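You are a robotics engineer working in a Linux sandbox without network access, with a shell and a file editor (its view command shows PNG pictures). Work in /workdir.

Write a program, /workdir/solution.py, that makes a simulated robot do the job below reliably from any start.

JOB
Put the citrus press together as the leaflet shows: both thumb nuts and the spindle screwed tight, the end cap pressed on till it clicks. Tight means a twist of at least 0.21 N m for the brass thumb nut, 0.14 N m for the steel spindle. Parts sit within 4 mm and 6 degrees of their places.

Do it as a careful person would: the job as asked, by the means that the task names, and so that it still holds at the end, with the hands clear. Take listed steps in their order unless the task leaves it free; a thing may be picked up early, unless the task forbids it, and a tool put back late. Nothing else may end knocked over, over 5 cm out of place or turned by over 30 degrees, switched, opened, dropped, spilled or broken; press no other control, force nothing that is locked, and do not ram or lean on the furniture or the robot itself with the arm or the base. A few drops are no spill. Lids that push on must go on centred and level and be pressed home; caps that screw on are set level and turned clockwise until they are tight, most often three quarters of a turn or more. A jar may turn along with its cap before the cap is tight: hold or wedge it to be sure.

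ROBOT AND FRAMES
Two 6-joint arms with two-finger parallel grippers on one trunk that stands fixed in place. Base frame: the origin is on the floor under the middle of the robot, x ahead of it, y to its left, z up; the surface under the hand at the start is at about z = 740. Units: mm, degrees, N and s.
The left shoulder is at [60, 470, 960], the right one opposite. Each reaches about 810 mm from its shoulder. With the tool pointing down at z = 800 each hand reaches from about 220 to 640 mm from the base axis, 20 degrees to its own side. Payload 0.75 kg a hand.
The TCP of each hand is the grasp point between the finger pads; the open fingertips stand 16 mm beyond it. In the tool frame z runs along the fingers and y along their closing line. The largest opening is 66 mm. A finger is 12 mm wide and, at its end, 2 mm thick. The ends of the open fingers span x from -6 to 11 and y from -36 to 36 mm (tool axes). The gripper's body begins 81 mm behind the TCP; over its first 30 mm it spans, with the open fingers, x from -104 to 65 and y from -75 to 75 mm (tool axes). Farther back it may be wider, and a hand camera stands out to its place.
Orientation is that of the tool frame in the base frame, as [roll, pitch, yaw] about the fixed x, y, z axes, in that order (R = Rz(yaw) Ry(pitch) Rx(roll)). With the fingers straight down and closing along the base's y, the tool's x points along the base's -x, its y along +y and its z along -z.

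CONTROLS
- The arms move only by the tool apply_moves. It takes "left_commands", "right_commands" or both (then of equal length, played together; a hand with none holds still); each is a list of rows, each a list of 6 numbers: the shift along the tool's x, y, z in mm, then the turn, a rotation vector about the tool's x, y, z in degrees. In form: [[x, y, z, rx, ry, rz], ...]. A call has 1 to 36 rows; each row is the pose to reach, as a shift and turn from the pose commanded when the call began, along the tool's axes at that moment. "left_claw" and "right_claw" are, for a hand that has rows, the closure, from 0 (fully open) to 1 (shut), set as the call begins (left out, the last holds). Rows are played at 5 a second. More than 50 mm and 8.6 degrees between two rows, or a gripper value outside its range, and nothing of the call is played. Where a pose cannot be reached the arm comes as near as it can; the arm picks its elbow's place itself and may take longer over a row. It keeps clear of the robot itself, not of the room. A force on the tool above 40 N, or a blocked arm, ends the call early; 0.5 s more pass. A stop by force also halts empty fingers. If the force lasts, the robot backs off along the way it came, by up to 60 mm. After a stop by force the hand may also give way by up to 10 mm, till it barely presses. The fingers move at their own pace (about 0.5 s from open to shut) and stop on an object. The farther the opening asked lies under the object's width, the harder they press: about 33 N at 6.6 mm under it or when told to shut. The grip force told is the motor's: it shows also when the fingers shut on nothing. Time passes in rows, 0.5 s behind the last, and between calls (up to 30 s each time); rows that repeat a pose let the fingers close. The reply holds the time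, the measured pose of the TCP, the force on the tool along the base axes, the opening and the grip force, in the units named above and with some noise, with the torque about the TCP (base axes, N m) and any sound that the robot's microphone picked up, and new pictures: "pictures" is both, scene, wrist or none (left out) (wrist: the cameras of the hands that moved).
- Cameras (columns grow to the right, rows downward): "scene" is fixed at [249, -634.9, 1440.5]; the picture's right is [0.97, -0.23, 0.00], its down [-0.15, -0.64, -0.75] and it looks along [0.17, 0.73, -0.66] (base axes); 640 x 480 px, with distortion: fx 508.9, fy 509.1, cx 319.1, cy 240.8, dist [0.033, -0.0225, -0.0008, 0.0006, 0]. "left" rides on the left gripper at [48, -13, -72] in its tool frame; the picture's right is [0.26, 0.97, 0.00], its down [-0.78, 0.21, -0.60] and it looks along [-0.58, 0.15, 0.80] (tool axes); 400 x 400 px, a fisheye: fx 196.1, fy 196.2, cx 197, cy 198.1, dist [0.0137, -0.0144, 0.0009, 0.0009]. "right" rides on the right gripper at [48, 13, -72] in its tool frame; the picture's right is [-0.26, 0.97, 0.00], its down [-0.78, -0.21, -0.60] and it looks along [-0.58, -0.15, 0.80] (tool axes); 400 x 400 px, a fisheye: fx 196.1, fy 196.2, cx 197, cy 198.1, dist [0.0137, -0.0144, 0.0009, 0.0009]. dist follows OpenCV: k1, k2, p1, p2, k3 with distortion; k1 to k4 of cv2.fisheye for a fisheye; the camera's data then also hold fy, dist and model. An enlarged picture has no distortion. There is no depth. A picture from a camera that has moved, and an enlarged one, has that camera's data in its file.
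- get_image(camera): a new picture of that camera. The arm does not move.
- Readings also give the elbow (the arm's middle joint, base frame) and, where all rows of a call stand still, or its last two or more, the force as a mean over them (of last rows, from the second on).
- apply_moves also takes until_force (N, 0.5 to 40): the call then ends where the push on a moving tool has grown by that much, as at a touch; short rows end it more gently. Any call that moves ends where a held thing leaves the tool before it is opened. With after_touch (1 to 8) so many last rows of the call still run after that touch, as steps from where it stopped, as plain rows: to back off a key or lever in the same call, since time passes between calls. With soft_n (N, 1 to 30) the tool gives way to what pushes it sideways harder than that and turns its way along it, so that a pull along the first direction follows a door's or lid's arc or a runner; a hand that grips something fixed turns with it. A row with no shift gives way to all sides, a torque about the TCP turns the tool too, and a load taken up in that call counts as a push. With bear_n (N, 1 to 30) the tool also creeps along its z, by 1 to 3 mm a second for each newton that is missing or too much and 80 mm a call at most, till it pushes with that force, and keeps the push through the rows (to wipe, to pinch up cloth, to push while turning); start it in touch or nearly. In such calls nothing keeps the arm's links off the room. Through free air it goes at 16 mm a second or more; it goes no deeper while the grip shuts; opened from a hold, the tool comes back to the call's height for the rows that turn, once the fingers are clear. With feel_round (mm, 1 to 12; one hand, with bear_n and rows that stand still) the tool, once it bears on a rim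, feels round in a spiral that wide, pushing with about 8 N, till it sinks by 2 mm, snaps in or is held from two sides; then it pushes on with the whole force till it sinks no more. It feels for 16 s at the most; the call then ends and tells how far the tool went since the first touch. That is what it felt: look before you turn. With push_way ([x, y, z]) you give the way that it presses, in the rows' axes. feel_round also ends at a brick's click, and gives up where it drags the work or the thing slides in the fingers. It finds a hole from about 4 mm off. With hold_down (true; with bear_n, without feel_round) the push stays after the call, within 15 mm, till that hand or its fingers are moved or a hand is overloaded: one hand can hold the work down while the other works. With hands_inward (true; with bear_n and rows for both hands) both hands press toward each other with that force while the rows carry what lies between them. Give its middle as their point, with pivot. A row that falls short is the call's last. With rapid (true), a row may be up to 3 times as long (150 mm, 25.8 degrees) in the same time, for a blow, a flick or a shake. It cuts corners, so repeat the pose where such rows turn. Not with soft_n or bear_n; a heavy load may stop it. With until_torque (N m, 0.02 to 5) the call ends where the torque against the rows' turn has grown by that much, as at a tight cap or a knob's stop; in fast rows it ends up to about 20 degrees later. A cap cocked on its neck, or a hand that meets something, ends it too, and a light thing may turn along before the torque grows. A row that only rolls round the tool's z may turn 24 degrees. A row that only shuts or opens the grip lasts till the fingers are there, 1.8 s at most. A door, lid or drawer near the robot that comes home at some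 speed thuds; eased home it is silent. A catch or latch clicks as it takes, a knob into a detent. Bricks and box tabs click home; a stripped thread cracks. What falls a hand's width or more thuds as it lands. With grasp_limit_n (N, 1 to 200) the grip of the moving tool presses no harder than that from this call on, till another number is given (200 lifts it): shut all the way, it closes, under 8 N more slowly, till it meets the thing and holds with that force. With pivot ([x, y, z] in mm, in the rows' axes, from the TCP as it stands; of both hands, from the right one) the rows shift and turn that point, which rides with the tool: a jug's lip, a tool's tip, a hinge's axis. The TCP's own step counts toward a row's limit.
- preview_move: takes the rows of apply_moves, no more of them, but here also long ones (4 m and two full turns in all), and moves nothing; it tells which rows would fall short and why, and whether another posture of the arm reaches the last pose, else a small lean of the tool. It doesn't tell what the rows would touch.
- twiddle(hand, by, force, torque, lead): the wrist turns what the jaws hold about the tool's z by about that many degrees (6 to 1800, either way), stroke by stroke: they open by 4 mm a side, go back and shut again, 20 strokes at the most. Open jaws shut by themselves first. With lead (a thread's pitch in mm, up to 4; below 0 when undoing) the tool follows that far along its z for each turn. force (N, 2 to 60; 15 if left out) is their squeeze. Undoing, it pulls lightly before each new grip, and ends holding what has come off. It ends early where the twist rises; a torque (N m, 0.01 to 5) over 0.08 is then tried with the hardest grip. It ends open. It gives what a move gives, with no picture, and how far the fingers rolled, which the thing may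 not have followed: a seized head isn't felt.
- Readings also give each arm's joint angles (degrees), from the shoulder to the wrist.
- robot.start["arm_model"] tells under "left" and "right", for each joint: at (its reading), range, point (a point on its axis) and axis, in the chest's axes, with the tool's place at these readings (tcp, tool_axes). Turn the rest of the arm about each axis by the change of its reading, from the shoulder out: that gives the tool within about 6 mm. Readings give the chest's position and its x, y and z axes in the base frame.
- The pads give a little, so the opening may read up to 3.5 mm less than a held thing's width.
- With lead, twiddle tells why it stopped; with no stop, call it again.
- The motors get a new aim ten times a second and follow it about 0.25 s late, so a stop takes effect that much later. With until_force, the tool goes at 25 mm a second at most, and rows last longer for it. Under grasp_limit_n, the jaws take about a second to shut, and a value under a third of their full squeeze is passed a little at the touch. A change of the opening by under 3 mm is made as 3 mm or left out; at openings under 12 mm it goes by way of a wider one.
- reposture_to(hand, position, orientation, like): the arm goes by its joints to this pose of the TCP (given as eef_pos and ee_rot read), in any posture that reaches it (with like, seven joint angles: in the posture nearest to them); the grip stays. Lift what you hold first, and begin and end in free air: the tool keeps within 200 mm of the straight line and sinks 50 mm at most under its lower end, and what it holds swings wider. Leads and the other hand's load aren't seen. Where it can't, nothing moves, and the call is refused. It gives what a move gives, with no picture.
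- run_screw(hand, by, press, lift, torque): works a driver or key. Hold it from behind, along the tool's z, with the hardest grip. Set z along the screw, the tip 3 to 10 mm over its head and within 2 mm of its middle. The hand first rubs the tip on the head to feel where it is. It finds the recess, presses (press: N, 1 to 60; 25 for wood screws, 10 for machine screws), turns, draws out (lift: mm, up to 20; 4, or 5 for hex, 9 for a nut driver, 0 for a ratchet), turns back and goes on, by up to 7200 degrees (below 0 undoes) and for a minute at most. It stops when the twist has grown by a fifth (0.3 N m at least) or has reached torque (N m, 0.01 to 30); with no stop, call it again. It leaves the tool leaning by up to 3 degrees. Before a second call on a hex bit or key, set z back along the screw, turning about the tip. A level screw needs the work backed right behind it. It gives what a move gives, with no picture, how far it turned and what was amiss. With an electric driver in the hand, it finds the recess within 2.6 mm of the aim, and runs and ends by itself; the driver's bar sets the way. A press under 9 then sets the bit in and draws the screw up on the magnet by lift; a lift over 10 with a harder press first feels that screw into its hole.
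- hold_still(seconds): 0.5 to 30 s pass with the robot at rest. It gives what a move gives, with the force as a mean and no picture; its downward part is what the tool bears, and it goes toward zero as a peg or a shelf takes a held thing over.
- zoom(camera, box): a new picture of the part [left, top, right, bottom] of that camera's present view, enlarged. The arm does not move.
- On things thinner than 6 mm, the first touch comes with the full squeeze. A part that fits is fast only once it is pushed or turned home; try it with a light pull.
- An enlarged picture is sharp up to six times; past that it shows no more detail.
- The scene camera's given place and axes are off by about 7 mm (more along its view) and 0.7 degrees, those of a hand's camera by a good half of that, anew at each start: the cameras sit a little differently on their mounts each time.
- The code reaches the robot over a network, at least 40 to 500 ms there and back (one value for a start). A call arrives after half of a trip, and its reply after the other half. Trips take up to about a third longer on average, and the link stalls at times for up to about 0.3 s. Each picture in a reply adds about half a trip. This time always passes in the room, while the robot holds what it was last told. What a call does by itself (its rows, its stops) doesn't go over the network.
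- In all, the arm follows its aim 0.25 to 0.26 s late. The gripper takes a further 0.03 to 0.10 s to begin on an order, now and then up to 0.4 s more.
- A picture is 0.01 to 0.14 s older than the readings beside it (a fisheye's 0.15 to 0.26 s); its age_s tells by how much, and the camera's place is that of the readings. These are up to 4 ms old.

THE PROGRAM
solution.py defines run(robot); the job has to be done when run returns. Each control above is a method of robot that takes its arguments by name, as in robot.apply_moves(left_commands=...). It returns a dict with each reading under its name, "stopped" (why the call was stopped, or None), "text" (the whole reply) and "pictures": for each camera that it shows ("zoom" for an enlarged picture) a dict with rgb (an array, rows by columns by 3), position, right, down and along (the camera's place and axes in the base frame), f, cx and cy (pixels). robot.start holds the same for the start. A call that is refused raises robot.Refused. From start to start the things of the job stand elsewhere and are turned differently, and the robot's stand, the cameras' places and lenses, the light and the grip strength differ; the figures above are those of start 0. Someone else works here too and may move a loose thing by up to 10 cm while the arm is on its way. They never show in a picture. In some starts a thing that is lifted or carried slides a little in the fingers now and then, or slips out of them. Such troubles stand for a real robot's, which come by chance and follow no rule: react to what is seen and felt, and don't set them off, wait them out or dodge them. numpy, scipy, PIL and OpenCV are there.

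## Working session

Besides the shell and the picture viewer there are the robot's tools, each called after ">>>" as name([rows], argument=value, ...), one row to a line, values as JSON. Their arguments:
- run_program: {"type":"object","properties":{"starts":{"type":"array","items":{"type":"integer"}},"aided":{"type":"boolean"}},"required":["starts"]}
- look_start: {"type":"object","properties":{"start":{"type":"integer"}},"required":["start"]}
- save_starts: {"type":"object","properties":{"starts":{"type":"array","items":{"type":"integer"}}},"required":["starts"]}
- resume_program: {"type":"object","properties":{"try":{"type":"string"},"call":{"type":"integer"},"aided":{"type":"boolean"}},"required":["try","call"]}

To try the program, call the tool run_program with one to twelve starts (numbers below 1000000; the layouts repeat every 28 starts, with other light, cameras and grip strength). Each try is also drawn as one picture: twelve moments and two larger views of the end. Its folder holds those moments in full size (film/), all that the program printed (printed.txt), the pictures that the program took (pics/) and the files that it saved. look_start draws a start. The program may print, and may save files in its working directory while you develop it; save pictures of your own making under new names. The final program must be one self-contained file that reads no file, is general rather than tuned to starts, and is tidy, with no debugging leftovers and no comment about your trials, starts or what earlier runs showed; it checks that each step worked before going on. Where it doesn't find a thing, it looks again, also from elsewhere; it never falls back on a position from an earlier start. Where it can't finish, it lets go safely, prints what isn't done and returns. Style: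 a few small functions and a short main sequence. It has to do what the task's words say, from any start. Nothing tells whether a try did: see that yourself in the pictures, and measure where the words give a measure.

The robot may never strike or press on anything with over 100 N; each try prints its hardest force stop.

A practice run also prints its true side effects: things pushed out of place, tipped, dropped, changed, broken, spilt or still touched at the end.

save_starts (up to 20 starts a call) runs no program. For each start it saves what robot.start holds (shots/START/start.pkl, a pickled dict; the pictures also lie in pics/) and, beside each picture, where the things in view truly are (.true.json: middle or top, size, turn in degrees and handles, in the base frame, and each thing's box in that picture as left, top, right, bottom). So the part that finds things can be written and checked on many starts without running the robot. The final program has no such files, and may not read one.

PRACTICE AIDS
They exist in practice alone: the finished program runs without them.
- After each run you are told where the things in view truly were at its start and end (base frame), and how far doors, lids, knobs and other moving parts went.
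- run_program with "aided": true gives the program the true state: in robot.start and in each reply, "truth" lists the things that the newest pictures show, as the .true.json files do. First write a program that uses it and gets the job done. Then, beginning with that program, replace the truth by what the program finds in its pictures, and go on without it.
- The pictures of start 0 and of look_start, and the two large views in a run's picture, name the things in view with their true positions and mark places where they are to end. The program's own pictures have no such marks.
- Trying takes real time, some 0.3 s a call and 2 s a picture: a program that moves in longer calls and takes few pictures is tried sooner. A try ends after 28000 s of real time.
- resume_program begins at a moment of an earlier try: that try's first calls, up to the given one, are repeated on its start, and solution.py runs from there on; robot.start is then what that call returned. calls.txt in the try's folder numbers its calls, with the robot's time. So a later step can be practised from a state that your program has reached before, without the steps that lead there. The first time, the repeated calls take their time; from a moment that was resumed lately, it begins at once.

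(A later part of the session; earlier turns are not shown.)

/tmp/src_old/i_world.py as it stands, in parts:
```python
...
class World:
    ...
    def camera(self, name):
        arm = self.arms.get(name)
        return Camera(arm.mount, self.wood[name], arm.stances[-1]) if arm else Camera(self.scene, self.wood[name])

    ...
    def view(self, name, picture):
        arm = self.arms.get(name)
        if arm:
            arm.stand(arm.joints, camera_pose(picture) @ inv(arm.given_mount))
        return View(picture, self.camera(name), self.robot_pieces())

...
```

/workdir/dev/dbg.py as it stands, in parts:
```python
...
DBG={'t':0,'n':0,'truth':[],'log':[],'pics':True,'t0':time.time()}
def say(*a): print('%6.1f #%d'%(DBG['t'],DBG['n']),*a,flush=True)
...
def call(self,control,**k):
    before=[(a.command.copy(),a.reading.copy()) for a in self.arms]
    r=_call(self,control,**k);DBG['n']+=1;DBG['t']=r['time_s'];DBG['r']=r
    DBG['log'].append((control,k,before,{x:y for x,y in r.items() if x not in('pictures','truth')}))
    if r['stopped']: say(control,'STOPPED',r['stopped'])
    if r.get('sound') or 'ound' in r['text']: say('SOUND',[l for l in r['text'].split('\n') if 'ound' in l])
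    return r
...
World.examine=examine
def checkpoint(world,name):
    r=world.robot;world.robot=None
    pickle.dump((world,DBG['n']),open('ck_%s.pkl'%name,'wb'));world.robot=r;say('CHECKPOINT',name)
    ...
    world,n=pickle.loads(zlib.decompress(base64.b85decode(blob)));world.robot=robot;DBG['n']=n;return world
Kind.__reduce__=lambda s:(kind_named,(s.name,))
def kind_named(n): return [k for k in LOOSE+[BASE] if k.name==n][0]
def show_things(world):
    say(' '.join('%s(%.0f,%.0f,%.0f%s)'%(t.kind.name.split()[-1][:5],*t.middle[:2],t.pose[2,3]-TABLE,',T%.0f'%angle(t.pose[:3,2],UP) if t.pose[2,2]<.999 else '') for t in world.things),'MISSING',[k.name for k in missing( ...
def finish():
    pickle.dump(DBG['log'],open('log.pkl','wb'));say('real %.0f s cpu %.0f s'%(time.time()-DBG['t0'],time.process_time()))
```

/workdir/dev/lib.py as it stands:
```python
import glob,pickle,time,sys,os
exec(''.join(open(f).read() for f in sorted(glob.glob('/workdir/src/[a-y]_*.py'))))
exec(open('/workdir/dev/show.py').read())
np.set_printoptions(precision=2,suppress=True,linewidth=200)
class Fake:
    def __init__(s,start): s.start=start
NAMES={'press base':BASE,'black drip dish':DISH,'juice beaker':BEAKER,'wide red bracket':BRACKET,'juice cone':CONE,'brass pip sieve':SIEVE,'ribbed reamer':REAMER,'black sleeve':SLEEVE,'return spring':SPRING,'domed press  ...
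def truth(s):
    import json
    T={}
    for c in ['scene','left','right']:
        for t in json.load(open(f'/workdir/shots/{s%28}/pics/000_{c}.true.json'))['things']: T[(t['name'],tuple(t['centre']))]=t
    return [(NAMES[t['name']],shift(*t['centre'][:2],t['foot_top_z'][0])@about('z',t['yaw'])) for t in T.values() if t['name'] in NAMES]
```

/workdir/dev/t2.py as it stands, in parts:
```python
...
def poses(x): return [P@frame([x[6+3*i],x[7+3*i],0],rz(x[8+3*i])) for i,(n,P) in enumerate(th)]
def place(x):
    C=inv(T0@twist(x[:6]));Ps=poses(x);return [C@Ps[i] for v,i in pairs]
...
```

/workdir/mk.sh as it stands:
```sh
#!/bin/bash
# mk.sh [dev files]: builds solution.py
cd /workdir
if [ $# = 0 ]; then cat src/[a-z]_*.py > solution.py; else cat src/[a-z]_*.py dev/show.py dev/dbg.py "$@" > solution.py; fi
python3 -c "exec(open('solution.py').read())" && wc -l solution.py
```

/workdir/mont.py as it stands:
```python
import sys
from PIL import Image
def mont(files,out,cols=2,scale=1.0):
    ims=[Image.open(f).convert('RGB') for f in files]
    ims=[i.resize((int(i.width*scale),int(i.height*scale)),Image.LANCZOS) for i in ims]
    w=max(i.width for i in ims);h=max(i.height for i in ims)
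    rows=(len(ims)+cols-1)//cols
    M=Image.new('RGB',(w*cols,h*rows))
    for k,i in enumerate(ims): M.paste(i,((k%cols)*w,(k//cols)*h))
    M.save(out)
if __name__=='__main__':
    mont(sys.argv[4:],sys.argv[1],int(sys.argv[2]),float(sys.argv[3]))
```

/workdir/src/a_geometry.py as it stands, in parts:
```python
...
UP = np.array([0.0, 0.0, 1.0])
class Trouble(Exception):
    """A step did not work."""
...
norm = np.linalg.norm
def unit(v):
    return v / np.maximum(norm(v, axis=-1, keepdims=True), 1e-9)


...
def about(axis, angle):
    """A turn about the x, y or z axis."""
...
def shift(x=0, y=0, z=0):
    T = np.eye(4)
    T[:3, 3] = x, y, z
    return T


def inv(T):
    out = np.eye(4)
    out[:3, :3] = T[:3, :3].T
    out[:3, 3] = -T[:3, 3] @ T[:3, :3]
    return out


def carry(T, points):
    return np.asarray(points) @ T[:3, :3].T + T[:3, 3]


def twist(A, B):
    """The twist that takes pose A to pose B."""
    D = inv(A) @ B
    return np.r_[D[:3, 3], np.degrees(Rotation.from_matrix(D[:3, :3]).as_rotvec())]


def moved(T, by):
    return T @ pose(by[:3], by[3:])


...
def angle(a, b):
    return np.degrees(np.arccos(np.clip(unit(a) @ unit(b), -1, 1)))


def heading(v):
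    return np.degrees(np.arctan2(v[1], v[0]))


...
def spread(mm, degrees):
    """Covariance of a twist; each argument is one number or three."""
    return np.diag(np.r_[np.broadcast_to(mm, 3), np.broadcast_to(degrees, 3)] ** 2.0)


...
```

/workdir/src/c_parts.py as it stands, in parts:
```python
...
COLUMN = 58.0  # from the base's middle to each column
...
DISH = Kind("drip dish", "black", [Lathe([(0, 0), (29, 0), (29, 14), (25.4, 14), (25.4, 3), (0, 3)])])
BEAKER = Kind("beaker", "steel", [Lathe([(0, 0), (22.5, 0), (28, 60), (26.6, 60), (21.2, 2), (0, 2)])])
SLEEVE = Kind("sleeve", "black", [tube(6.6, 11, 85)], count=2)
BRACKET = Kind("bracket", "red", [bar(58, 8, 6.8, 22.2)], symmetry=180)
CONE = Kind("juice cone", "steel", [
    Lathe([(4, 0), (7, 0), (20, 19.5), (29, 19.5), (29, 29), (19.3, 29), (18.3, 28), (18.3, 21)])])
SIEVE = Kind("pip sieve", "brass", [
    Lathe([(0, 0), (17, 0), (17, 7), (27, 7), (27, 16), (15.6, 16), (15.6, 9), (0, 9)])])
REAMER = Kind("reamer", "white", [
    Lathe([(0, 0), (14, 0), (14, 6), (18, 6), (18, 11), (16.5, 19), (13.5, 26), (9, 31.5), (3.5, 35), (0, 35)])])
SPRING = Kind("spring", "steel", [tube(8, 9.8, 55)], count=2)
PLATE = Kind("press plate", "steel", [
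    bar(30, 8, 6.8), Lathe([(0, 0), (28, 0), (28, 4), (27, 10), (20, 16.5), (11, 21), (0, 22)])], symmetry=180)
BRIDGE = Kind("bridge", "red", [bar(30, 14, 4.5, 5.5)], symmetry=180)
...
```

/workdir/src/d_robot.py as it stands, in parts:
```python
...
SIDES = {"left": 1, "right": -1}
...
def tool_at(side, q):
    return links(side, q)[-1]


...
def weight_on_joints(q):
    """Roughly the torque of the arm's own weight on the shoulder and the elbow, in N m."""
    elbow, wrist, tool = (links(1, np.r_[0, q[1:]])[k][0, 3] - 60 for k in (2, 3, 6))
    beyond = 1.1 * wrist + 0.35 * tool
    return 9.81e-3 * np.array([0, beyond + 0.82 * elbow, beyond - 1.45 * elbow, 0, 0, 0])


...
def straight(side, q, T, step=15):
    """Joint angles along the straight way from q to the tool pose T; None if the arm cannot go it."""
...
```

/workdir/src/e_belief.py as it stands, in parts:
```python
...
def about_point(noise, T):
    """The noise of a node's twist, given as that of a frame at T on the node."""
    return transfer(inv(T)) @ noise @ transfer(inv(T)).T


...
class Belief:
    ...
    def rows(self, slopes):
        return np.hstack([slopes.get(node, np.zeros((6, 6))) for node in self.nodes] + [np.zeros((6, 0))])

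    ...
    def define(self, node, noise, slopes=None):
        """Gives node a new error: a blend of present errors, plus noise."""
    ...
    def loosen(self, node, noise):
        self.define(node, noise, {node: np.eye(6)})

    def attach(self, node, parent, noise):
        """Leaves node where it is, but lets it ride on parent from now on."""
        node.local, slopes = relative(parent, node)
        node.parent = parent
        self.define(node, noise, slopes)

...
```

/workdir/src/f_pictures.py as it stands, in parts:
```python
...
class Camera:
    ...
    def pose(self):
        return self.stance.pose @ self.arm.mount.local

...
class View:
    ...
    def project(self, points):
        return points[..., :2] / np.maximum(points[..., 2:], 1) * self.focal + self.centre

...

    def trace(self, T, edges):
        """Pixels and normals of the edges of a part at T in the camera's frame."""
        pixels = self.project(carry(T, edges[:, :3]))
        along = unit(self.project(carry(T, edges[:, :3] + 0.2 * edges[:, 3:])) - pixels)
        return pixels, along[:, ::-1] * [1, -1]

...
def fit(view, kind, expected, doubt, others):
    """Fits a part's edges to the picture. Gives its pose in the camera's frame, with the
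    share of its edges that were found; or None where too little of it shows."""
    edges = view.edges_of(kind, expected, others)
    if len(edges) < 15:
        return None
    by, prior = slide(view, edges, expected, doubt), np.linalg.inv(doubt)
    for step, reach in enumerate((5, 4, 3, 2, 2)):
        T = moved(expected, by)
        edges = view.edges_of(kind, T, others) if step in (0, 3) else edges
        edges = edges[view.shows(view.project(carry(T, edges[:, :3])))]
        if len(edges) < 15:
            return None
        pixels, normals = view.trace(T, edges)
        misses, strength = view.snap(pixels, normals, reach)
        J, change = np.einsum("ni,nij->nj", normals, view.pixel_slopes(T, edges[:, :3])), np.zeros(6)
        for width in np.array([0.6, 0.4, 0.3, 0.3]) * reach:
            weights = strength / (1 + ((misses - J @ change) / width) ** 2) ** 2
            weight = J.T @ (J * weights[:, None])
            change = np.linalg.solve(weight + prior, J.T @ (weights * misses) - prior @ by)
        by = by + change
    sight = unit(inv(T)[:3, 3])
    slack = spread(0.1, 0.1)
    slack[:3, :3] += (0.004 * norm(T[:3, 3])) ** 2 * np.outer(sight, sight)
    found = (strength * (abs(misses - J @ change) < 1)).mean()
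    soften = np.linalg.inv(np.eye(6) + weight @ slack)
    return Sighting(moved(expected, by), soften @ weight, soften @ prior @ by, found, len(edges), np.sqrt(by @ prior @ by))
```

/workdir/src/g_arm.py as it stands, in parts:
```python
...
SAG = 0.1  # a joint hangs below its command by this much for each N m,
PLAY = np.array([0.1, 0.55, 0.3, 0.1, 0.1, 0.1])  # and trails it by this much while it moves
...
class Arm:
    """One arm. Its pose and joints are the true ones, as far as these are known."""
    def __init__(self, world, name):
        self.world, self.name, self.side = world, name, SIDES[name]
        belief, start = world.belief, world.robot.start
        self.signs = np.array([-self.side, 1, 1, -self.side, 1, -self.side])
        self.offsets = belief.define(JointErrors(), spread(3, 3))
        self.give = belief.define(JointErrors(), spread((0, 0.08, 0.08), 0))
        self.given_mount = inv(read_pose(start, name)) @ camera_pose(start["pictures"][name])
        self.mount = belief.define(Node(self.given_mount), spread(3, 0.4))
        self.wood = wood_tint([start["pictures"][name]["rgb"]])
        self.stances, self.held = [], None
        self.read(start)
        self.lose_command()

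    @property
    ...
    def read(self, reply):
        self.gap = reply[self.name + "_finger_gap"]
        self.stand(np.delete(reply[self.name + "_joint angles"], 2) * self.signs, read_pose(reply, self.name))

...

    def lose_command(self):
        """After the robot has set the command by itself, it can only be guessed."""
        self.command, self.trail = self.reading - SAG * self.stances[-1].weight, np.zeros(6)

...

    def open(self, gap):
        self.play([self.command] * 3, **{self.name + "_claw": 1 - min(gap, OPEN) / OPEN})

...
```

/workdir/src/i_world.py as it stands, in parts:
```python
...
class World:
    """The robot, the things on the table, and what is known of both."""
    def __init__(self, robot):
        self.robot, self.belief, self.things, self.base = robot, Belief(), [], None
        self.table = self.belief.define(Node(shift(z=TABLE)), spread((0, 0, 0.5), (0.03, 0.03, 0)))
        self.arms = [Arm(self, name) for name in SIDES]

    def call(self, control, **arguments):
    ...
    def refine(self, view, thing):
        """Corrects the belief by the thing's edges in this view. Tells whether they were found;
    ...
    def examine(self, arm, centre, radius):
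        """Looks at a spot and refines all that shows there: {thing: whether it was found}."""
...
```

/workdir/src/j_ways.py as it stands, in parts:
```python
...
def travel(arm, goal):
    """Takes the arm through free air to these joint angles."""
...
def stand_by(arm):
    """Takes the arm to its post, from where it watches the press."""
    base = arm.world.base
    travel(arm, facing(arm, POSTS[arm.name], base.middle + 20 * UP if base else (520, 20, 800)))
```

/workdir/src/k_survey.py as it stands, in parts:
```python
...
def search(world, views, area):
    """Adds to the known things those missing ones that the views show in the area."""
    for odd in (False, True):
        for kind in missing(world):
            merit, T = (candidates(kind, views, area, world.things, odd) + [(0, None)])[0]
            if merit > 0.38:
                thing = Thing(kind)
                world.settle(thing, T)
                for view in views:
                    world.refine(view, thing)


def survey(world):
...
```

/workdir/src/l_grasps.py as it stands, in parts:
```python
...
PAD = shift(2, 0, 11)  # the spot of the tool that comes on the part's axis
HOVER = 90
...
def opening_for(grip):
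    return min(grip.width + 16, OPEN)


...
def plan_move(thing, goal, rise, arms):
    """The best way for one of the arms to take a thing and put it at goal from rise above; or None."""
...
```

View /tmp/m.png

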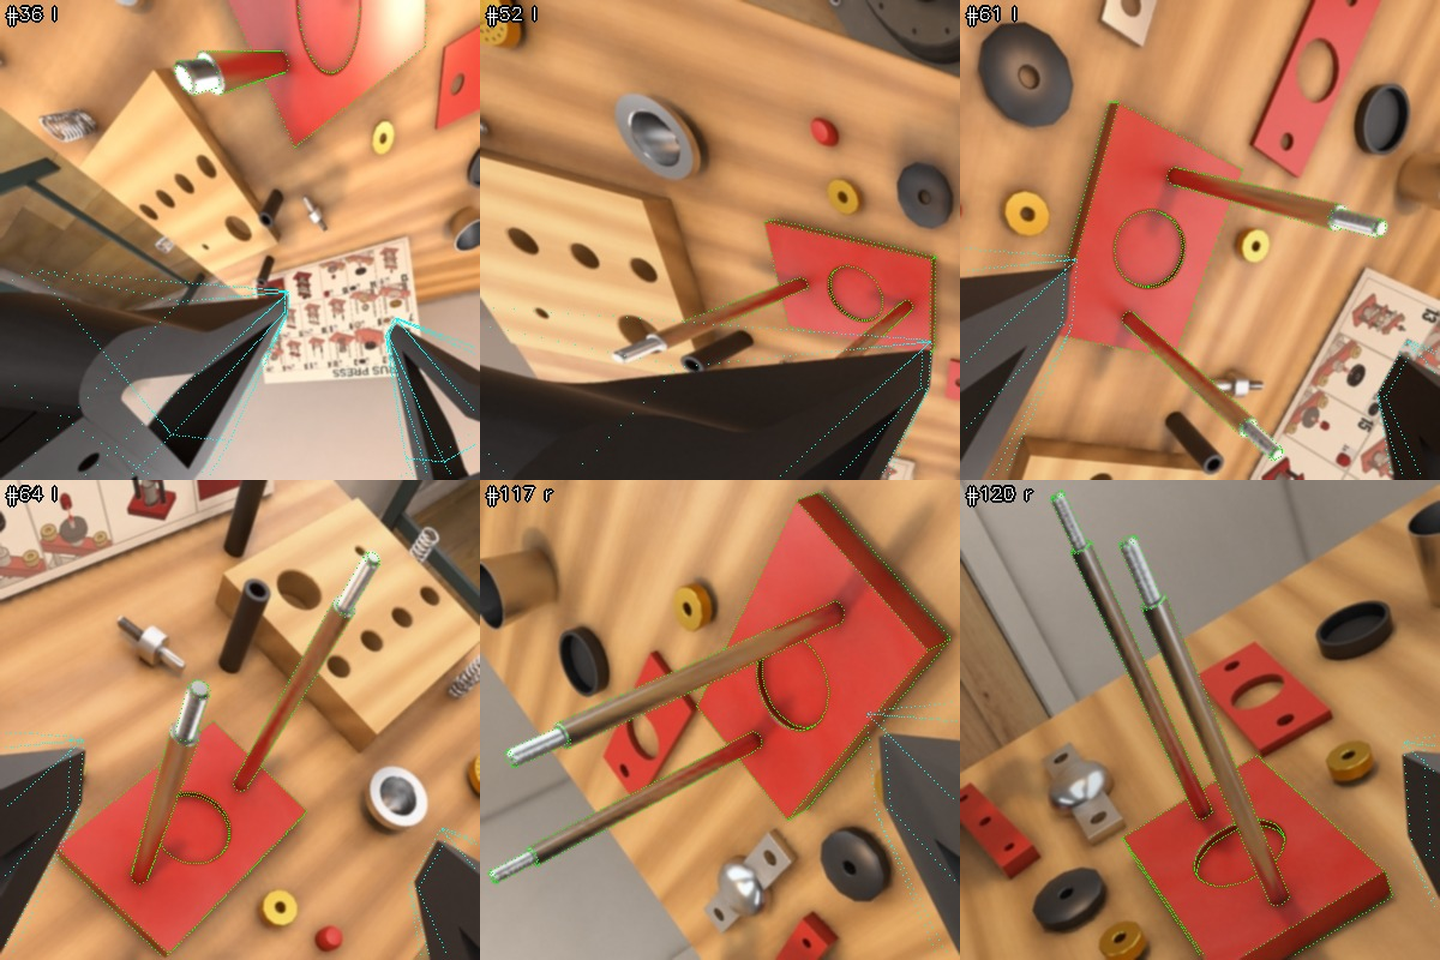

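```bash
cd /workdir && python3 - <<'E'
def sub(f,a,b,n=1):
    s=open(f).read(); assert s.count(a)>=1,(f,a); open(f,'w').write(s.replace(a,b) if n==0 else s.replace(a,b,n))
f='src/f_pictures.py'
sub(f,'''    sight = unit(inv(T)[:3, 3])
    slack = spread(0.1, 0.1)
    slack[:3, :3] += (0.004 * norm(T[:3, 3])) ** 2 * np.outer(sight, sight)
''','''    sight = inv(T)[:3, 3] - kind.bounds.middle
    blur = 0.08 + 0.3 * norm(sight) / view.focal
    slack = spread(blur, 0.08 + 20 * blur / kind.bounds.radius)
    slack[:3, :3] += (0.003 + blur / kind.radius) ** 2 * np.outer(sight, sight)
    slack = about_point(slack, shift(*kind.bounds.middle))
''')
sub('src/i_world.py',"spread((0, 0, 0.5), (0.03, 0.03, 0))","spread((0, 0, 0.2), (0.02, 0.02, 0))")
sub('src/k_survey.py','''                for view in views:
                    world.refine(view, thing)
''','''                for view in sorted(views, key=lambda view: view.off_middle(thing.middle))[:3]:
                    world.refine(view, thing)
''')
sub(f,'''    def trace(self''','''    def off_middle(self, point):
        return norm(self.project(carry(inv(self.camera.pose), point)) / self.size - 0.5)

    def trace(self''')
f='src/g_arm.py'
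s=open(f).read()
a=s.index("    def lose_command"); b=s.index("    def open(self")
s=s[:a]+'''    def command_for(self, q):
        """The command that should bring the joints to q."""
        return q - self.offsets.value - (self.give.value + SAG) * weight_on_joints(q) + self.bias + self.trail

    def act(self, control, command, **arguments):
        """Calls a control that leaves this command standing; None if the robot chooses it."""
        reply = self.world.call(control, **arguments)
        if command is None or reply["stopped"]:
            self.trail = np.zeros(6)
            command = self.command_for(self.joints)
        self.command = command
        return reply

    def play(self, commands, **options):
        """Plays commanded joint angles as rows."""
        for first in range(0, len(commands), 36):
            start, part = tool_at(self.side, self.command), commands[first:first + 36]
            options[self.name + "_commands"] = [twist(start, tool_at(self.side, q)).tolist() for q in part]
            if self.act("apply_moves", part[-1], **options)["stopped"]:
                raise Trouble(f"the {self.name} arm ran into something")

    def go(self, *poses, step=20, touching=False):
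        """Moves the tool in straight lines through these poses. In free air it learns from what it falls short."""
        path, commands = [self.joints], []
        for T in poses:
            leg = straight(self.side, path[-1], T @ inv(self.stances[-1].local), step)
            if leg is None:
                raise Trouble(f"the {self.name} arm cannot go there in a straight line")
            path += leg
        for before, q in itertools.pairwise(path):
            self.trail = np.clip(self.trail + 3 * (q - before), -PLAY, PLAY)
            commands.append(self.command_for(q))
        self.play(commands + commands[-1:])
        if not touching:
            self.bias = np.clip(self.bias + 0.6 * (path[-1] - self.joints), -1.5, 1.5)

    def swing(self, q):
        """Moves joint by joint to q."""
        self.trail, self.bias = PLAY * np.sign(q - self.joints), self.bias / 2
        command = self.command_for(q)
        T, like = tool_at(self.side, command), np.insert(command * self.signs, 2, 0)
        turn = Rotation.from_matrix(T[:3, :3]).as_euler("xyz", degrees=True)
        if self.act("reposture_to", command, hand=self.name, position=T[:3, 3].tolist(), orientation=turn.tolist(),
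                    like=like.tolist())["stopped"]:
            raise Trouble(f"the {self.name} arm ran into something")
        self.play([command])

'''+s[b:]
s=s.replace("        self.lose_command()\n","        self.bias, self.trail = np.zeros(6), np.zeros(6)\n        self.command = self.command_for(self.joints)\n")
open(f,'w').write(s)
f='dev/dbg.py'
s=open(f).read()
a=s.index("def checkpoint"); b=s.index("Kind.__reduce__")
s=s[:a]+'''import types
def checkpoint(world,name,extra=None):
    m=types.ModuleType(__name__);m.__dict__.update(globals());old=sys.modules.get(__name__);sys.modules[__name__]=m
    r=world.robot;world.robot=Kept(r.start)
    pickle.dump((world,DBG['n'],extra),open('ck_%s.pkl'%name,'wb'));world.robot=r;say('CHECKPOINT',name)
class Kept:
    def __init__(s,start): s.start=start
class Unp(pickle.Unpickler):
    def find_class(s,m,n): return globals()[n] if m in('<run_path>','__main__') else super().find_class(m,n)
class Resumed:
    def __init__(s,robot,start): s.robot=robot;s.start=start
    def __getattr__(s,k): return getattr(s.robot,k)
def restore(robot,path):
    world,n,extra=Unp(open(path,'rb')).load()
    if robot: world.robot=Resumed(robot,world.robot.start)
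    DBG['n']=n;return world
'''+s[b:]
s=s.replace("DBG['log'].append((control,k,before,{x:y for x,y in r.items() if x not in('pictures','truth')}))","DBG['log'].append((control,k,before,{x:y for x,y in r.items() if x not in('pictures','truth')},DBG['n']))")
s+='''_go=Arm.go
def go(self,*poses,**k):
    A=self.pose;_go(self,*poses,**k)
    if DBG.get('moves',True):
        F=np.array(DBG['r'][self.name+'_ft_force'])
        say('    go',self.name[0],'by',(poses[-1][:3,3]-A[:3,3]).round(1),'err',(self.pose[:3,3]-poses[-1][:3,3]).round(1),'%.2f'%norm(twist(self.pose,poses[-1])[3:]),'F',F.round(),'T' if k.get('touching') else '')
Arm.go=go
'''
open(f,'w').write(s)
E
cat > src/m_skills.py <<'E'
# ---------------------------------------------------------------- taking and putting down

def raised(T, by):
    return shift(z=by) @ T


def steer(arm, T, within=1.0, step=20):
    """Brings the tool to T, with a few corrections if need be."""
    for _ in range(5):
        miss = twist(arm.pose, T)
        if norm(miss[:3]) < within and norm(miss[3:]) < within:
            return
        arm.go(T, step=step)


def confirm(arm, thing):
    if not arm.world.examine(arm, thing.middle, thing.kind.bounds.radius + 8).get(thing):
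        raise Trouble(f"the {thing.kind.name} is not where it was")


def grasp(arm, thing, grip, hold):
    """Shuts the fingers on a thing, which centres it between them."""
    off = twist(thing.pose @ hold, arm.pose) * [1, 0, 1, 0, 1, 0]
    arm.play([arm.command] * 4, **{arm.name + "_claw": 1})
    if not -5 < arm.gap - grip.width < 2:
        raise Trouble(f"the fingers shut to {arm.gap} mm on the {thing.kind.name}")
    arm.held, thing.parent, thing.local = thing, arm, inv(moved(hold, off))
    arm.world.belief.define(thing, about_point(spread((1, 0.3, 1), (1, 2, 1)), hold @ PAD))


def pick(plan, thing):
    arm, hold = plan.arm, inv(thing.pose) @ plan.pick.frame @ plan.hold
    travel(arm, plan.pick.above)
    arm.open(opening_for(plan.grip))
    confirm(arm, thing)
    top = carry(thing.pose, thing.kind.skin)[:, 2].max()
    clear = top + 22 + 4 - (thing.pose @ hold)[2, 3]
    arm.go(raised(thing.pose @ hold, clear))
    confirm(arm, thing)
    steer(arm, raised(thing.pose @ hold, clear), 2)
    steer(arm, thing.pose @ hold, 1.2, step=8)
    grasp(arm, thing, plan.grip, hold)
    arm.go(raised(arm.pose, 15), step=6)
    arm.go(raised(arm.pose, HOVER - 15))
    confirm(arm, thing)


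def tool_for(arm, goal):
    """The tool pose that puts the held thing at goal, turned about its axis as it is now."""
    turn, symmetry = heading((inv(goal) @ arm.held.pose)[:2, 0]), arm.held.kind.symmetry
    return goal @ about("z", round(turn / symmetry) * symmetry if symmetry else turn) @ inv(arm.held.local)


def offset(thing, goal):
    """How far the thing's underside is from goal: sideways at the worst end, in height, and its tilt."""
    T, reach = inv(goal) @ thing.pose, COLUMN * bool(thing.kind.symmetry)
    ends = carry(T, [(x * np.sign(T[0, 0]), 0, 0) for x in (-reach, reach)]) - [(-reach, 0, 0), (reach, 0, 0)]
    return norm(ends[:, :2], axis=1).max(), ends[:, 2].max(), angle(T[:3, 2], UP)


def watch(arm, goal):
    """Looks with both cameras at where the held thing and its goal meet."""
    world, thing = arm.world, arm.held
    world.belief.loosen(thing, about_point(spread((0.3, 0.05, 0.3), (0.1, 0.7, 0.1)), inv(thing.local) @ PAD))
    ends, radius = ((-COLUMN, COLUMN), 32) if thing.kind.symmetry else ((0,), max(thing.kind.radius + 10, 30))
    found = [world.examine(each, carry(thing.pose, (x, 0, 5)), radius).get(thing)
             for each in (arm.other, arm) for x in ends]
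    if not any(found):
        raise Trouble(f"the {thing.kind.name} is not in the hand")


def align(arm, goal, within):
    for _ in range(6):
        sideways, height, tilt = offset(arm.held, goal)
        if sideways < within and abs(height) < 2 and tilt < 1:
            return
        arm.go(tool_for(arm, goal), step=12)


def let_go(arm, opening, rise):
    thing, world = arm.held, arm.world
    world.belief.attach(thing, world.base, spread(1, 1.5))
    arm.held = None
    arm.open(opening)
    arm.go(raised(arm.pose, min(25, rise)), step=8)
    arm.go(raised(arm.pose, rise - 25))


E
cat > dev/x2.py <<'E'
STEPS = [(DISH, 0, 15,[20]), (BEAKER, 0, 18,[29]), (SLEEVE, -COLUMN, 20,[235,206.5]), (SLEEVE, COLUMN, 20,[235,206.5]), (BRACKET, 0, 105,[235,206.5]), (CONE, 0, 93.5,[108]), (SIEVE, 0, 115.5,[122.5]), (REAMER, 0, 125.5,[131.5]), (SPRING, -COLUMN, 113,[235,206.5]),(SPRING, COLUMN, 113,[235,206.5]), (PLATE, 0, 168,[235,206.5]), (BRIDGE, 0, 206.5,[235])]
def rep(thing,goal,m): say(m,thing.kind.name,'offset',np.array(offset(thing,goal)),(inv(goal)@thing.pose)[:3,3])
def step(world,k,x,z,gates):
    base=world.base;at=lambda h:base.pose@shift(x,0,h);rise=max(260-z,50)
    plans=[(plan_move(t,at(z),rise,world.arms),t) for t in world.things if t.kind is k and t.parent is not base]
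    plans=[p for p in plans if p[0]]
    if not plans: say('NO PLAN',k.name);return
    plan,thing=min(plans,key=lambda p:p[0].cost);arm=plan.arm
    say('STEP',k.name,arm.name,'cost %.1f tilt %.0f off %d'%(plan.cost,angle(plan.hold[:3,2],-UP),plan.grip.off))
    pick(plan,thing);say('held gap',arm.gap,'slip',twist(inv(thing.pose)@arm.pose,inv(thing.pose)@plan.pick.frame)*0+twist(thing.pose@plan.hold,arm.pose)[[0,1,2]].tolist().__len__())
    travel(arm,plan.place.above)
    for g in gates:
        arm.go(tool_for(arm,at(g+7)),step=12 if g<235 else 20)
        watch(arm,at(g));align(arm,at(g+4),.6);rep(thing,at(g),'before gate')
        arm.go(tool_for(arm,at(max(g-7,z-2))),step=3,touching=True);rep(thing,at(g),'after gate')
        watch(arm,at(g));rep(thing,at(g),'seen')
        if offset(thing,at(g))[1]>-2.5: raise Trouble('blocked')
    if offset(thing,at(z))[1]>12: arm.go(tool_for(arm,at(z+6)),step=12,touching=True)
    arm.go(tool_for(arm,at(z-3)),step=3,touching=True);watch(arm,at(z));rep(thing,at(z),'seat')
    let_go(arm,opening_for(plan.grip),rise);stand_by(arm)
    for a in world.arms: world.examine(a,thing.middle,thing.kind.bounds.radius+10)
    rep(thing,at(z),'DONE')
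def run(robot):
    world=World(robot)
    try:
        survey(world);show_things(world);checkpoint(world,'survey')
        for i,s in enumerate(STEPS[:3]): step(world,*s);checkpoint(world,str(i))
    except Exception: traceback.print_exc(file=sys.stdout)
    finish()
E
python3 - <<'E'
s=open('/workdir/dev/x2.py').read()
a=s.index("say('held gap'");b=s.index("\n",a)
open('/workdir/dev/x2.py','w').write(s[:a]+"say('held gap',arm.gap)"+s[b:])
E
./mk.sh dev/x2.py
```

```text
1476 solution.py
```

>>> run_program(starts=[1])

```text
start 1: the program ran to its end; ended at 224 s after 214 calls; force stops 0; side effects: cp sleeve1 is still touched; picture: runs/010_start1/film.png
truly, at the start (base frame, mm): press base middle [449.0, 123.0, 857.0], turned -88.0 degrees; black drip dish middle [628.0, 314.0, 747.0], turned -85.0 degrees; juice beaker middle [708.0, 296.0, 770.0], turned 82.0 degrees; wide red bracket middle [539.0, 308.0, 744.0], turned -92.0 degrees; juice cone middle [352.0, -39.0, 754.0], turned -156.0 degrees; brass pip sieve middle [295.0, -163.0, 748.0], turned -110.0 degrees; ribbed reamer middle [314.0, -246.0, 757.0], turned -56.0 degrees; black sleeve middle [642.0, -131.0, 782.0], turned 98.0 degrees; return spring middle [519.0, -287.0, 767.0], turned 11.0 degrees; black sleeve middle [548.0, -28.0, 782.0], turned 60.0 degrees; return spring middle [385.0, -222.0, 767.0], turned 22.0 degrees; domed press plate middle [381.0, 322.0, 751.0], turned -88.0 degrees; narrow red bridge middle [299.0, 342.0, 747.0], turned -78.0 degrees; black handwheel middle [336.0, 193.0, 746.0], turned 79.0 degrees; brass thumb nut middle [357.0, 115.0, 747.0], turned 83.0 degrees; brass thumb nut middle [546.0, 162.0, 747.0], turned 58.0 degrees
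truly, at the end (base frame, mm): press base middle [448.0, 120.0, 857.0], turned -85.0 degrees; black drip dish middle [448.0, 120.0, 761.0], turned -43.0 degrees; juice beaker middle [449.0, 119.0, 788.0], turned 110.0 degrees; wide red bracket middle [539.0, 308.0, 744.0], turned -92.0 degrees; juice cone middle [352.0, -39.0, 754.0], turned -156.0 degrees; brass pip sieve middle [295.0, -163.0, 748.0], turned -110.0 degrees; black sleeve middle [642.0, -131.0, 782.0], turned 98.0 degrees; return spring middle [519.0, -287.0, 767.0], turned 11.0 degrees; black sleeve middle [546.0, -30.0, 861.0], turned 60.0 degrees; return spring middle [385.0, -222.0, 767.0], turned 22.0 degrees; domed press plate middle [381.0, 322.0, 751.0], turned -88.0 degrees; narrow red bridge middle [299.0, 342.0, 747.0], turned -78.0 degrees; black handwheel middle [336.0, 193.0, 746.0], turned 79.0 degrees; brass thumb nut middle [357.0, 115.0, 747.0], turned 83.0 degrees; brass thumb nut middle [546.0, 162.0, 747.0], turned 58.0 degrees; steel spindle middle [594.0, 29.0, 753.0], turned 11.0 degrees
h 0.87 n83 s4.3; beaker 0.78 n146 s2.4
 204.5 #200 DONE beaker offset [2.09 0.33 0.26] [-1.3  -1.63  0.33]
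 204.5 #200 CHECKPOINT 1
 204.5 #200 STEP sleeve right cost 3.2 tilt 55 off 0
 212.7 #204   look r r53 X rack 0.73 n513 s6.4; sleeve 0.91 n190 s2.1
 214.6 #205     go r by [  1.7   2.6 -55.9] err [ 0.  -0.4 -2.5] 0.58 F [-2. -1.  2.] 
 214.6 #206   look r r53 rack 0.66 n639 s2.6; sleeve 0.88 n113 s1.9
 216.0 #207     go r by [0.6 0.9 3. ] err [ 1.4 -0.3 -1.3] 0.23 F [ 1.  1. -0.] 
 217.7 #208     go r by [ -1.4   0.3 -31.5] err [-0.5  1.4  2.5] 0.55 F [-1. -1.  2.] 
 218.8 #209     go r by [ 0.5 -1.4 -2.5] err [-0.3 -0.4  0.6] 0.30 F [-1. -1.  2.] 
 221.9 #211     go r by [ 0.  0. 15.] err [-1.7 -1.9 -9.4] 0.72 F [ 3.  3. -4.] 
 223.6 #212     go r by [ 0.  0. 75.] err [ 0.5 -1.  -3. ] 0.28 F [ 2.  2. -2.] 
 223.6 #213   look r r53 sleeve 0.91 n133 s0.9
 223.6 #213 held gap 20.9
Traceback (most recent call last):
  File "solution.py", line 985, in call
    reply = getattr(self.robot, control)(**arguments)
Refused: it found no way there; nothing moved

The above exception was the direct cause of the following exception:

Traceback (most recent call last):
  File "solution.py", line 1474, in run
    for i,s in enumerate(STEPS[:3]): step(world,*s);checkpoint(world,str(i))
                                     ~~~~^^^^^^^^^^
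  File "solution.py", line 1458, in step
    travel(arm,plan.place.above)
    ~~~~~~^^^^^^^^^^^^^^^^^^^^^^
  File "solution.py", line 1087, in travel
    arm.swing(q)
    ~~~~~~~~~^^^
  File "solution.py", line 849, in swing
    if self.act("reposture_to", command, hand=self.name, position=T[:3, 3].tolist(), orientation=turn.tolist(),
       ~~~~~~~~^^^^^^^^^^^^^^^^^^^^^^^^^^^^^^^^^^^^^^^^^^^^^^^^^^^^^^^^^^^^^^^^^^^^^^^^^^^^^^^^^^^^^^^^^^^^^^^^
  File "solution.py", line 813, in act
    reply = self.world.call(control, **arguments)
  File "solution.py", line 1389, in call
    r=_call(self,control,**k);DBG['n']+=1;DBG['t']=r['time_s'];DBG['r']=r
  File "solution.py", line 987, in call
    raise Trouble(f"{control} was refused: {refusal}") from refusal
<run_path>.Trouble: reposture_to was refused: it found no way there; nothing moved
 223.6 #213 real 210 s cpu 62 s
```

```bash
cd /workdir && sed -n '14,90p' runs/010_start1/printed.txt | cut -c1-190
```

```text
  81.5 #124 base(447,125,-0) rack(503,-168,-0) brack(538,311,-0) bridg(297,345,-0) plate(379,324,-0) handw(335,195,-0) dish(627,316,-0) sieve(293,-163,-0) beake(706,298,-0) cone(351,-38,-0) 
  81.5 #124 CHECKPOINT survey
  81.5 #124 STEP drip dish left cost 3.7 tilt 35 off 0
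 115.7 #128   look l r49 bracket 0.80 n89 s1.5; dish 0.80 n324 s0.8; beaker 0.62 n33 s0.6
 117.8 #129     go l by [  0.1  -0.5 -75.3] err [-1.2 -0.1  1.6] 0.26 F [1. 0. 0.] 
 117.8 #130   look l r49 bracket 0.58 n39 s0.6; dish 0.82 n381 s1.1; beaker 0.78 n51 s1.2
 119.2 #131     go l by [ 1.1  0.4 -2.2] err [-1.9  0.1 -2. ] 0.43 F [-3. -0.  2.] 
 120.2 #132     go l by [ 1.9 -0.1  2. ] err [-0.2  0.2 -0.9] 0.32 F [-4.  1.  1.] 
 121.5 #133     go l by [  0.2  -0.2 -13.2] err [-0.2 -0.1 -0.5] 0.27 F [-5.  1.  2.] 
 124.7 #135     go l by [ 0.  0. 15.] err [ 0.2  1.5 -6.7] 0.34 F [ 4. -0. -3.] 
 126.3 #136     go l by [ 0.  0. 75.] err [-2.1  0.3 -2.6] 0.35 F [ 0. -1. -3.] 
 126.3 #137   look l r49 dish 0.52 n347 s1.1; beaker 0.53 n35 s1.4
 126.3 #137 held gap 55.1
 138.8 #144     go l by [   0.5   -0.  -232.1] err [-0.9 -0.3  0.2] 0.25 F [-0. -1.  1.] 
 138.8 #145   look r r39 base 0.67 n537 s2.5; dish 0.50 n42 s0.7
 138.8 #146   look l r39 base 0.84 n172 s2.2; X dish 0.35 n534 s0.8
 140.7 #147     go l by [ 0.2 -1.4 -2.6] err [-0.8  1.7 -0.3] 0.41 F [-2.  2.  1.] 
 141.7 #148     go l by [ 0.8 -1.8  0.3] err [ 0.1 -0.  -0.3] 0.25 F [-2.  3.  1.] 
 141.7 #148 before gate drip dish offset [0.15 3.73 0.13] [-0.01 -0.15  3.73]
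 143.4 #149     go l by [ -0.1   0.  -10.7] err [-0.2 -0.2  3. ] 0.14 F [-7.  8.  6.] T
 143.4 #149 after gate drip dish offset [ 0.28 -4.04  0.13] [-0.25  0.13 -4.04]
 143.4 #150   look r r39 base 0.79 n464 s2.1; dish 0.72 n16 s0.2
 143.4 #151   look l r39 base 0.85 n237 s1.1; X dish 0.44 n461 s1.4
 143.4 #151 seen drip dish offset [ 0.42 -3.98  0.14] [-0.42 -0.06 -3.98]
 145.4 #152     go l by [-0.   0.4 -4. ] err [-0.2 -0.3  3. ] 0.50 F [-8.  7. 10.] T
 145.4 #153   look r r39 base 0.79 n467 s1.8; dish 0.68 n17 s0.6
 145.4 #154   look l r39 base 0.87 n240 s1.0; dish 0.66 n460 s3.2
 145.4 #154 seat drip dish offset [0.92 0.47 1.39] [-0.86 -0.31  0.47]
 149.3 #156     go l by [ 0.  0. 25.] err [-0.   1.  -6.9] 0.56 F [-0.  0. -3.] 
 152.6 #157     go l by [  0.   0. 220.] err [ 0.8  0.2 -0.2] 0.24 F [ 0. -1. -3.] 
 158.0 #162   look l r51 base 0.70 n658 s0.9; dish 0.85 n189 s0.8
 158.0 #163   look r r51 base 0.76 n646 s1.4; dish 0.89 n149 s0.7
 158.0 #163 DONE drip dish offset [ 0.93 -0.41  0.1 ] [-0.87 -0.34 -0.41]
 158.0 #163 CHECKPOINT 0
 158.0 #163 STEP beaker left cost 3.1 tilt 35 off 0
 164.1 #167   look l r57 beaker 0.81 n298 s0.9
 166.1 #168     go l by [  0.7   0.2 -69.8] err [-0.8 -0.7  1.5] 0.38 F [ 2. -0.  1.] 
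 166.1 #169   look l r57 beaker 0.75 n279 s0.9
 167.8 #170     go l by [  0.8   0.5 -22.3] err [-0.2  0.1  0.5] 0.17 F [-3.  0.  1.] 
 170.9 #172     go l by [ 0.  0. 15.] err [ -2.5   1.5 -12.2] 1.32 F [ 2. -1. -4.] 
 172.6 #173     go l by [ 0.  0. 75.] err [-1.3  0.8 -5.7] 0.43 F [ 1.  0. -4.] 
 172.6 #174   look l r57 beaker 0.78 n259 s1.1
 172.6 #174 held gap 53.8
 182.3 #179     go l by [   0.8    0.9 -223.4] err [-1.2 -1.5  0.9] 0.44 F [ 0. -1.  1.] 
 182.3 #180   look r r38 base 0.65 n560 s1.1; dish 0.68 n80 s0.4; beaker 0.69 n61 s0.7
 182.3 #181   look l r38 base 0.60 n272 s1.8; dish 0.74 n289 s2.3; beaker 0.92 n251 s0.9
 184.2 #182     go l by [ 2.   0.8 -4.4] err [-0.6  1.   0.2] 0.14 F [-1.  2.  1.] 
 185.3 #183     go l by [ 0.6 -1.  -0.2] err [-0.3  0.5 -1.8] 0.22 F [-3.  4.  1.] 
 186.3 #184     go l by [ 0.3 -0.5  1.8] err [ 0.3 -0.8 -0.9] 0.06 F [-1.  2. -1.] 
 187.4 #185     go l by [-0.3  0.8  0.9] err [ 0.2 -0.6 -1.5] 0.20 F [ 3. -4. -2.] 
 188.6 #186     go l by [-0.2  0.6  1.5] err [-0.3  1.4 -1.3] 0.46 F [ 2. -3. -2.] 
 189.7 #187     go l by [ 0.3 -1.5  1.3] err [-0.5  0.2 -0.9] 0.13 F [ 1. -1. -4.] 
 189.7 #187 before gate beaker offset [0.56 3.1  0.13] [0.33 0.45 3.1 ]
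 191.3 #188     go l by [  0.5  -0.2 -10.1] err [ 0.3 -1.2  4.2] 0.54 F [-2.  1.  2.] T
 191.3 #188 after gate beaker offset [ 1.83 -2.83  0.52] [-1.8  -0.34 -2.83]
 191.3 #189   look r r38 base 0.62 n554 s1.3; dish 0.86 n81 s1.1; beaker 0.63 n35 s0.3
 191.3 #190   look l r38 base 0.58 n194 s1.3; dish 0.85 n282 s1.6; beaker 0.76 n266 s1.4
 191.3 #190 seen beaker offset [ 1.88 -3.08  0.75] [-1.88 -0.02 -3.08]
 193.9 #191     go l by [ -0.6   1.2 -11. ] err [ 1.  -0.9  4. ] 0.46 F [-2.  1.  3.] T
 193.9 #192   look r r38 base 0.61 n546 s1.1; dish 0.91 n78 s1.2; beaker 0.54 n21 s0.1
 193.9 #193   look l r38 base 0.58 n192 s1.2; dish 0.89 n278 s1.4; beaker 0.80 n210 s0.3
 193.9 #193 seat beaker offset [1.86 1.39 0.41] [-1.5  -1.1   1.39]
 197.9 #195     go l by [ 0.  0. 25.] err [-1.3  0.3 -3.4] 0.36 F [-0.  1. -4.] 
 201.0 #196     go l by [  0.   0. 217.] err [-0.1  0.4  1.4] 0.41 F [ 0. -0. -2.] 
 204.5 #199   look l r59 base 0.50 n637 s3.5; dish 0.90 n94 s2.8; beaker 0.93 n180 s0.7
 204.5 #200   look r r59 X base 0.66 n641 s8.0; dish 0.87 n83 s4.3; beaker 0.78 n146 s2.4
 204.5 #200 DONE beaker offset [2.09 0.33 0.26] [-1.3  -1.63  0.33]
 204.5 #200 CHECKPOINT 1
 204.5 #200 STEP sleeve right cost 3.2 tilt 55 off 0
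 212.7 #204   look r r53 X rack 0.73 n513 s6.4; sleeve 0.91 n190 s2.1
 214.6 #205     go r by [  1.7   2.6 -55.9] err [ 0.  -0.4 -2.5] 0.58 F [-2. -1.  2.] 
 214.6 #206   look r r53 rack 0.66 n639 s2.6; sleeve 0.88 n113 s1.9
 216.0 #207     go r by [0.6 0.9 3. ] err [ 1.4 -0.3 -1.3] 0.23 F [ 1.  1. -0.] 
 217.7 #208     go r by [ -1.4   0.3 -31.5] err [-0.5  1.4  2.5] 0.55 F [-1. -1.  2.] 
 218.8 #209     go r by [ 0.5 -1.4 -2.5] err [-0.3 -0.4  0.6] 0.30 F [-1. -1.  2.] 
 221.9 #211     go r by [ 0.  0. 15.] err [-1.7 -1.9 -9.4] 0.72 F [ 3.  3. -4.] 
 223.6 #212     go r by [ 0.  0. 75.] err [ 0.5 -1.  -3. ] 0.28 F [ 2.  2. -2.] 
```

```bash
cd /workdir && cd runs/010_start1 && python3 ../../mont.py /tmp/m.png 4 1 v0130.jpg v0137.jpg v0145.jpg v0146.jpg v0190.jpg v0193.jpg v0199.jpg v0200.jpg; ls film; sed -n 190,214p calls.txt | tr '\n' ';'
```

```text
00_0s.png
01_12s.png
02_28s.png
03_40s.png
04_57s.png
05_68s.png
06_114s.png
07_128s.png
08_157s.png
09_175s.png
10_204s.png
11_224s.png
190 191.9 s zoom;191 193.9 s apply_moves;192 194.0 s zoom;193 194.4 s zoom;194 196.2 s apply_moves;195 197.9 s apply_moves;196 201.0 s apply_moves;197 203.6 s reposture_to;198 204.5 s apply_moves;199 204.6 s zoom;200 205.0 s zoom;201 210.3 s reposture_to;202 211.2 s apply_moves;203 212.7 s apply_moves;204 212.8 s zoom;205 214.6 s apply_moves;206 214.7 s zoom;207 216.0 s apply_moves;208 217.7 s apply_moves;209 218.8 s apply_moves;210 220.4 s apply_moves;211 221.9 s apply_moves;212 223.6 s apply_moves;213 223.7 s zoom;
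```

View /tmp/m.png

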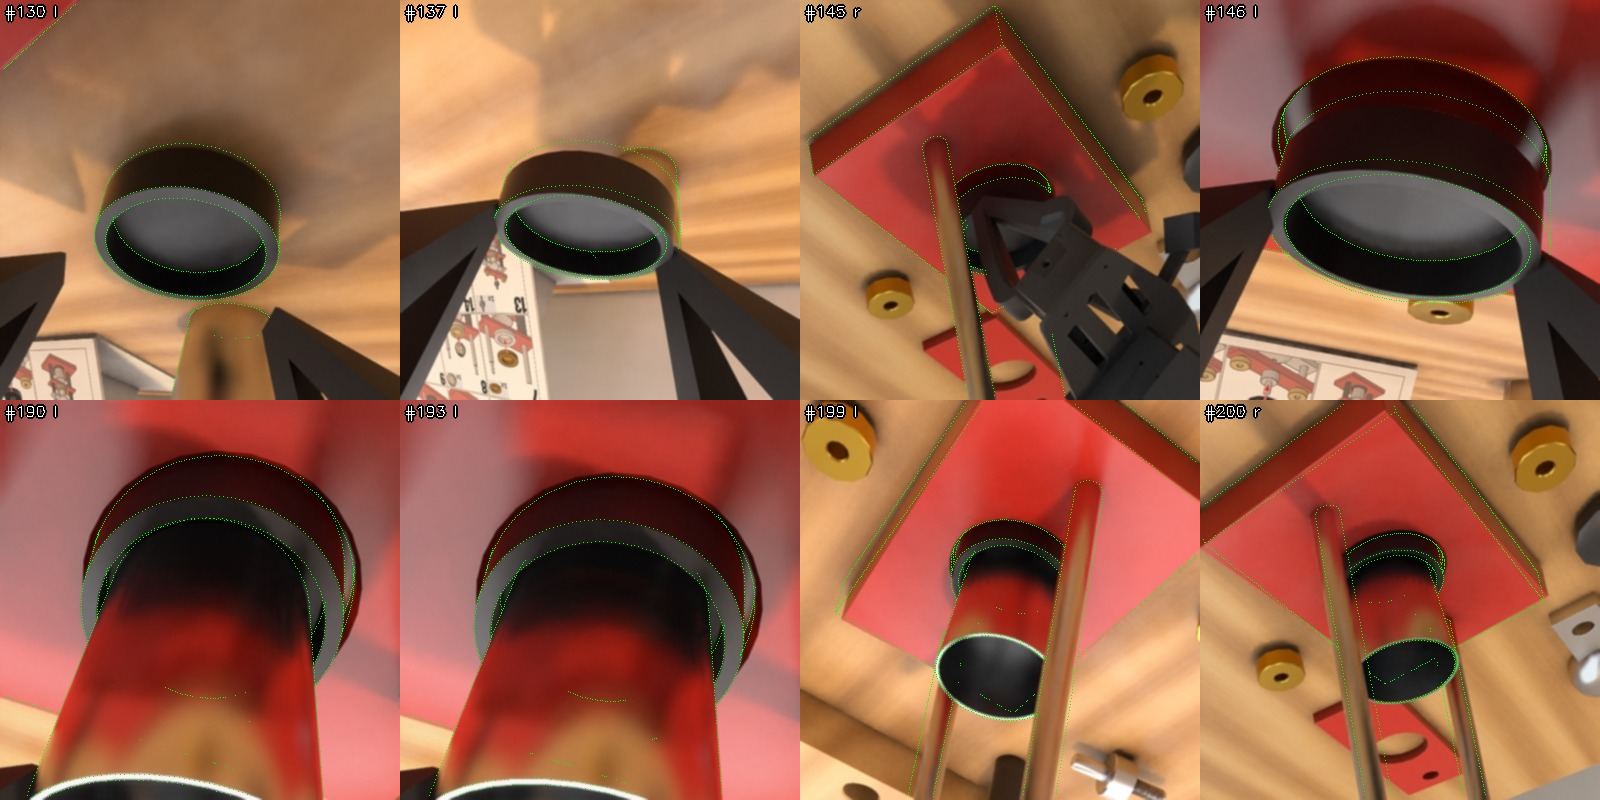

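```bash
cd /workdir && cat > dev/u6.py <<'E'
exec(open('/workdir/dev/lib.py').read())
R=[]
for run in sys.argv[1:]:
    L=pickle.load(open(f'runs/{run}/log.pkl','rb'))
    for (c,k,b,r,n),(c2,k2,b2,r2,n2) in zip(L,L[1:]):
        for i,h in enumerate(SIDES):
            if c=='apply_moves' and h+'_commands' in k and h+'_claw' not in k and len(k[h+'_commands'])>1:
                R.append(np.r_[b2[i][0]-b2[i][1],b2[i][1]-b[i][1],weight_on_joints(b2[i][1]),b2[i][0]-b[i][0],i,n])
R=np.array(R);pickle.dump(R,open('/tmp/R.pkl','wb'))
for j in range(6):
    print('joint',j)
    for name,m in(('neg',R[:,6+j]<-.15),('pos',R[:,6+j]>.15)):
        print('  ',name,m.sum(),'lag %.2f +- %.2f'%(R[m,j].mean(),R[m,j].std()),'w %.1f'%R[m,12+j].mean(), ' '.join('%.1f:%.2f'%(w,l) for w,l in sorted(R[m][:,[12+j,j]].tolist())[::2]) if j in(1,2) else '')
E
python3 dev/u6.py 010_start1
```

```text
joint 0
   neg 3 lag -0.09 +- 0.01 w 0.0 
   pos 4 lag 0.13 +- 0.09 w 0.0 
joint 1
   neg 9 lag -2.16 +- 0.26 w 9.0 7.7:-2.11 8.2:-2.16 9.1:-1.86 9.7:-2.33 10.4:-2.54
   pos 16 lag -0.27 +- 0.16 w 8.9 8.2:-0.21 8.3:-0.43 8.3:-0.27 8.3:-0.34 8.4:0.08 9.3:-0.25 9.6:-0.54 10.4:-0.24
joint 2
   neg 13 lag -0.89 +- 0.30 w 3.9 3.3:-0.71 3.6:-0.70 3.6:-0.74 3.7:-0.93 4.0:-1.19 4.4:-0.47 4.5:-1.45
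   pos 8 lag -0.23 +- 0.20 w 3.8 3.3:-0.12 3.6:-0.16 3.7:-0.61 4.0:-0.04
joint 3
   neg 11 lag -0.26 +- 0.64 w 0.0 
   pos 17 lag 0.04 +- 0.47 w 0.0 
joint 4
   neg 12 lag -0.13 +- 0.23 w 0.0 
   pos 13 lag 0.07 +- 0.24 w 0.0 
joint 5
   neg 19 lag -0.11 +- 0.45 w 0.0 
   pos 11 lag 0.23 +- 0.59 w 0.0 
```

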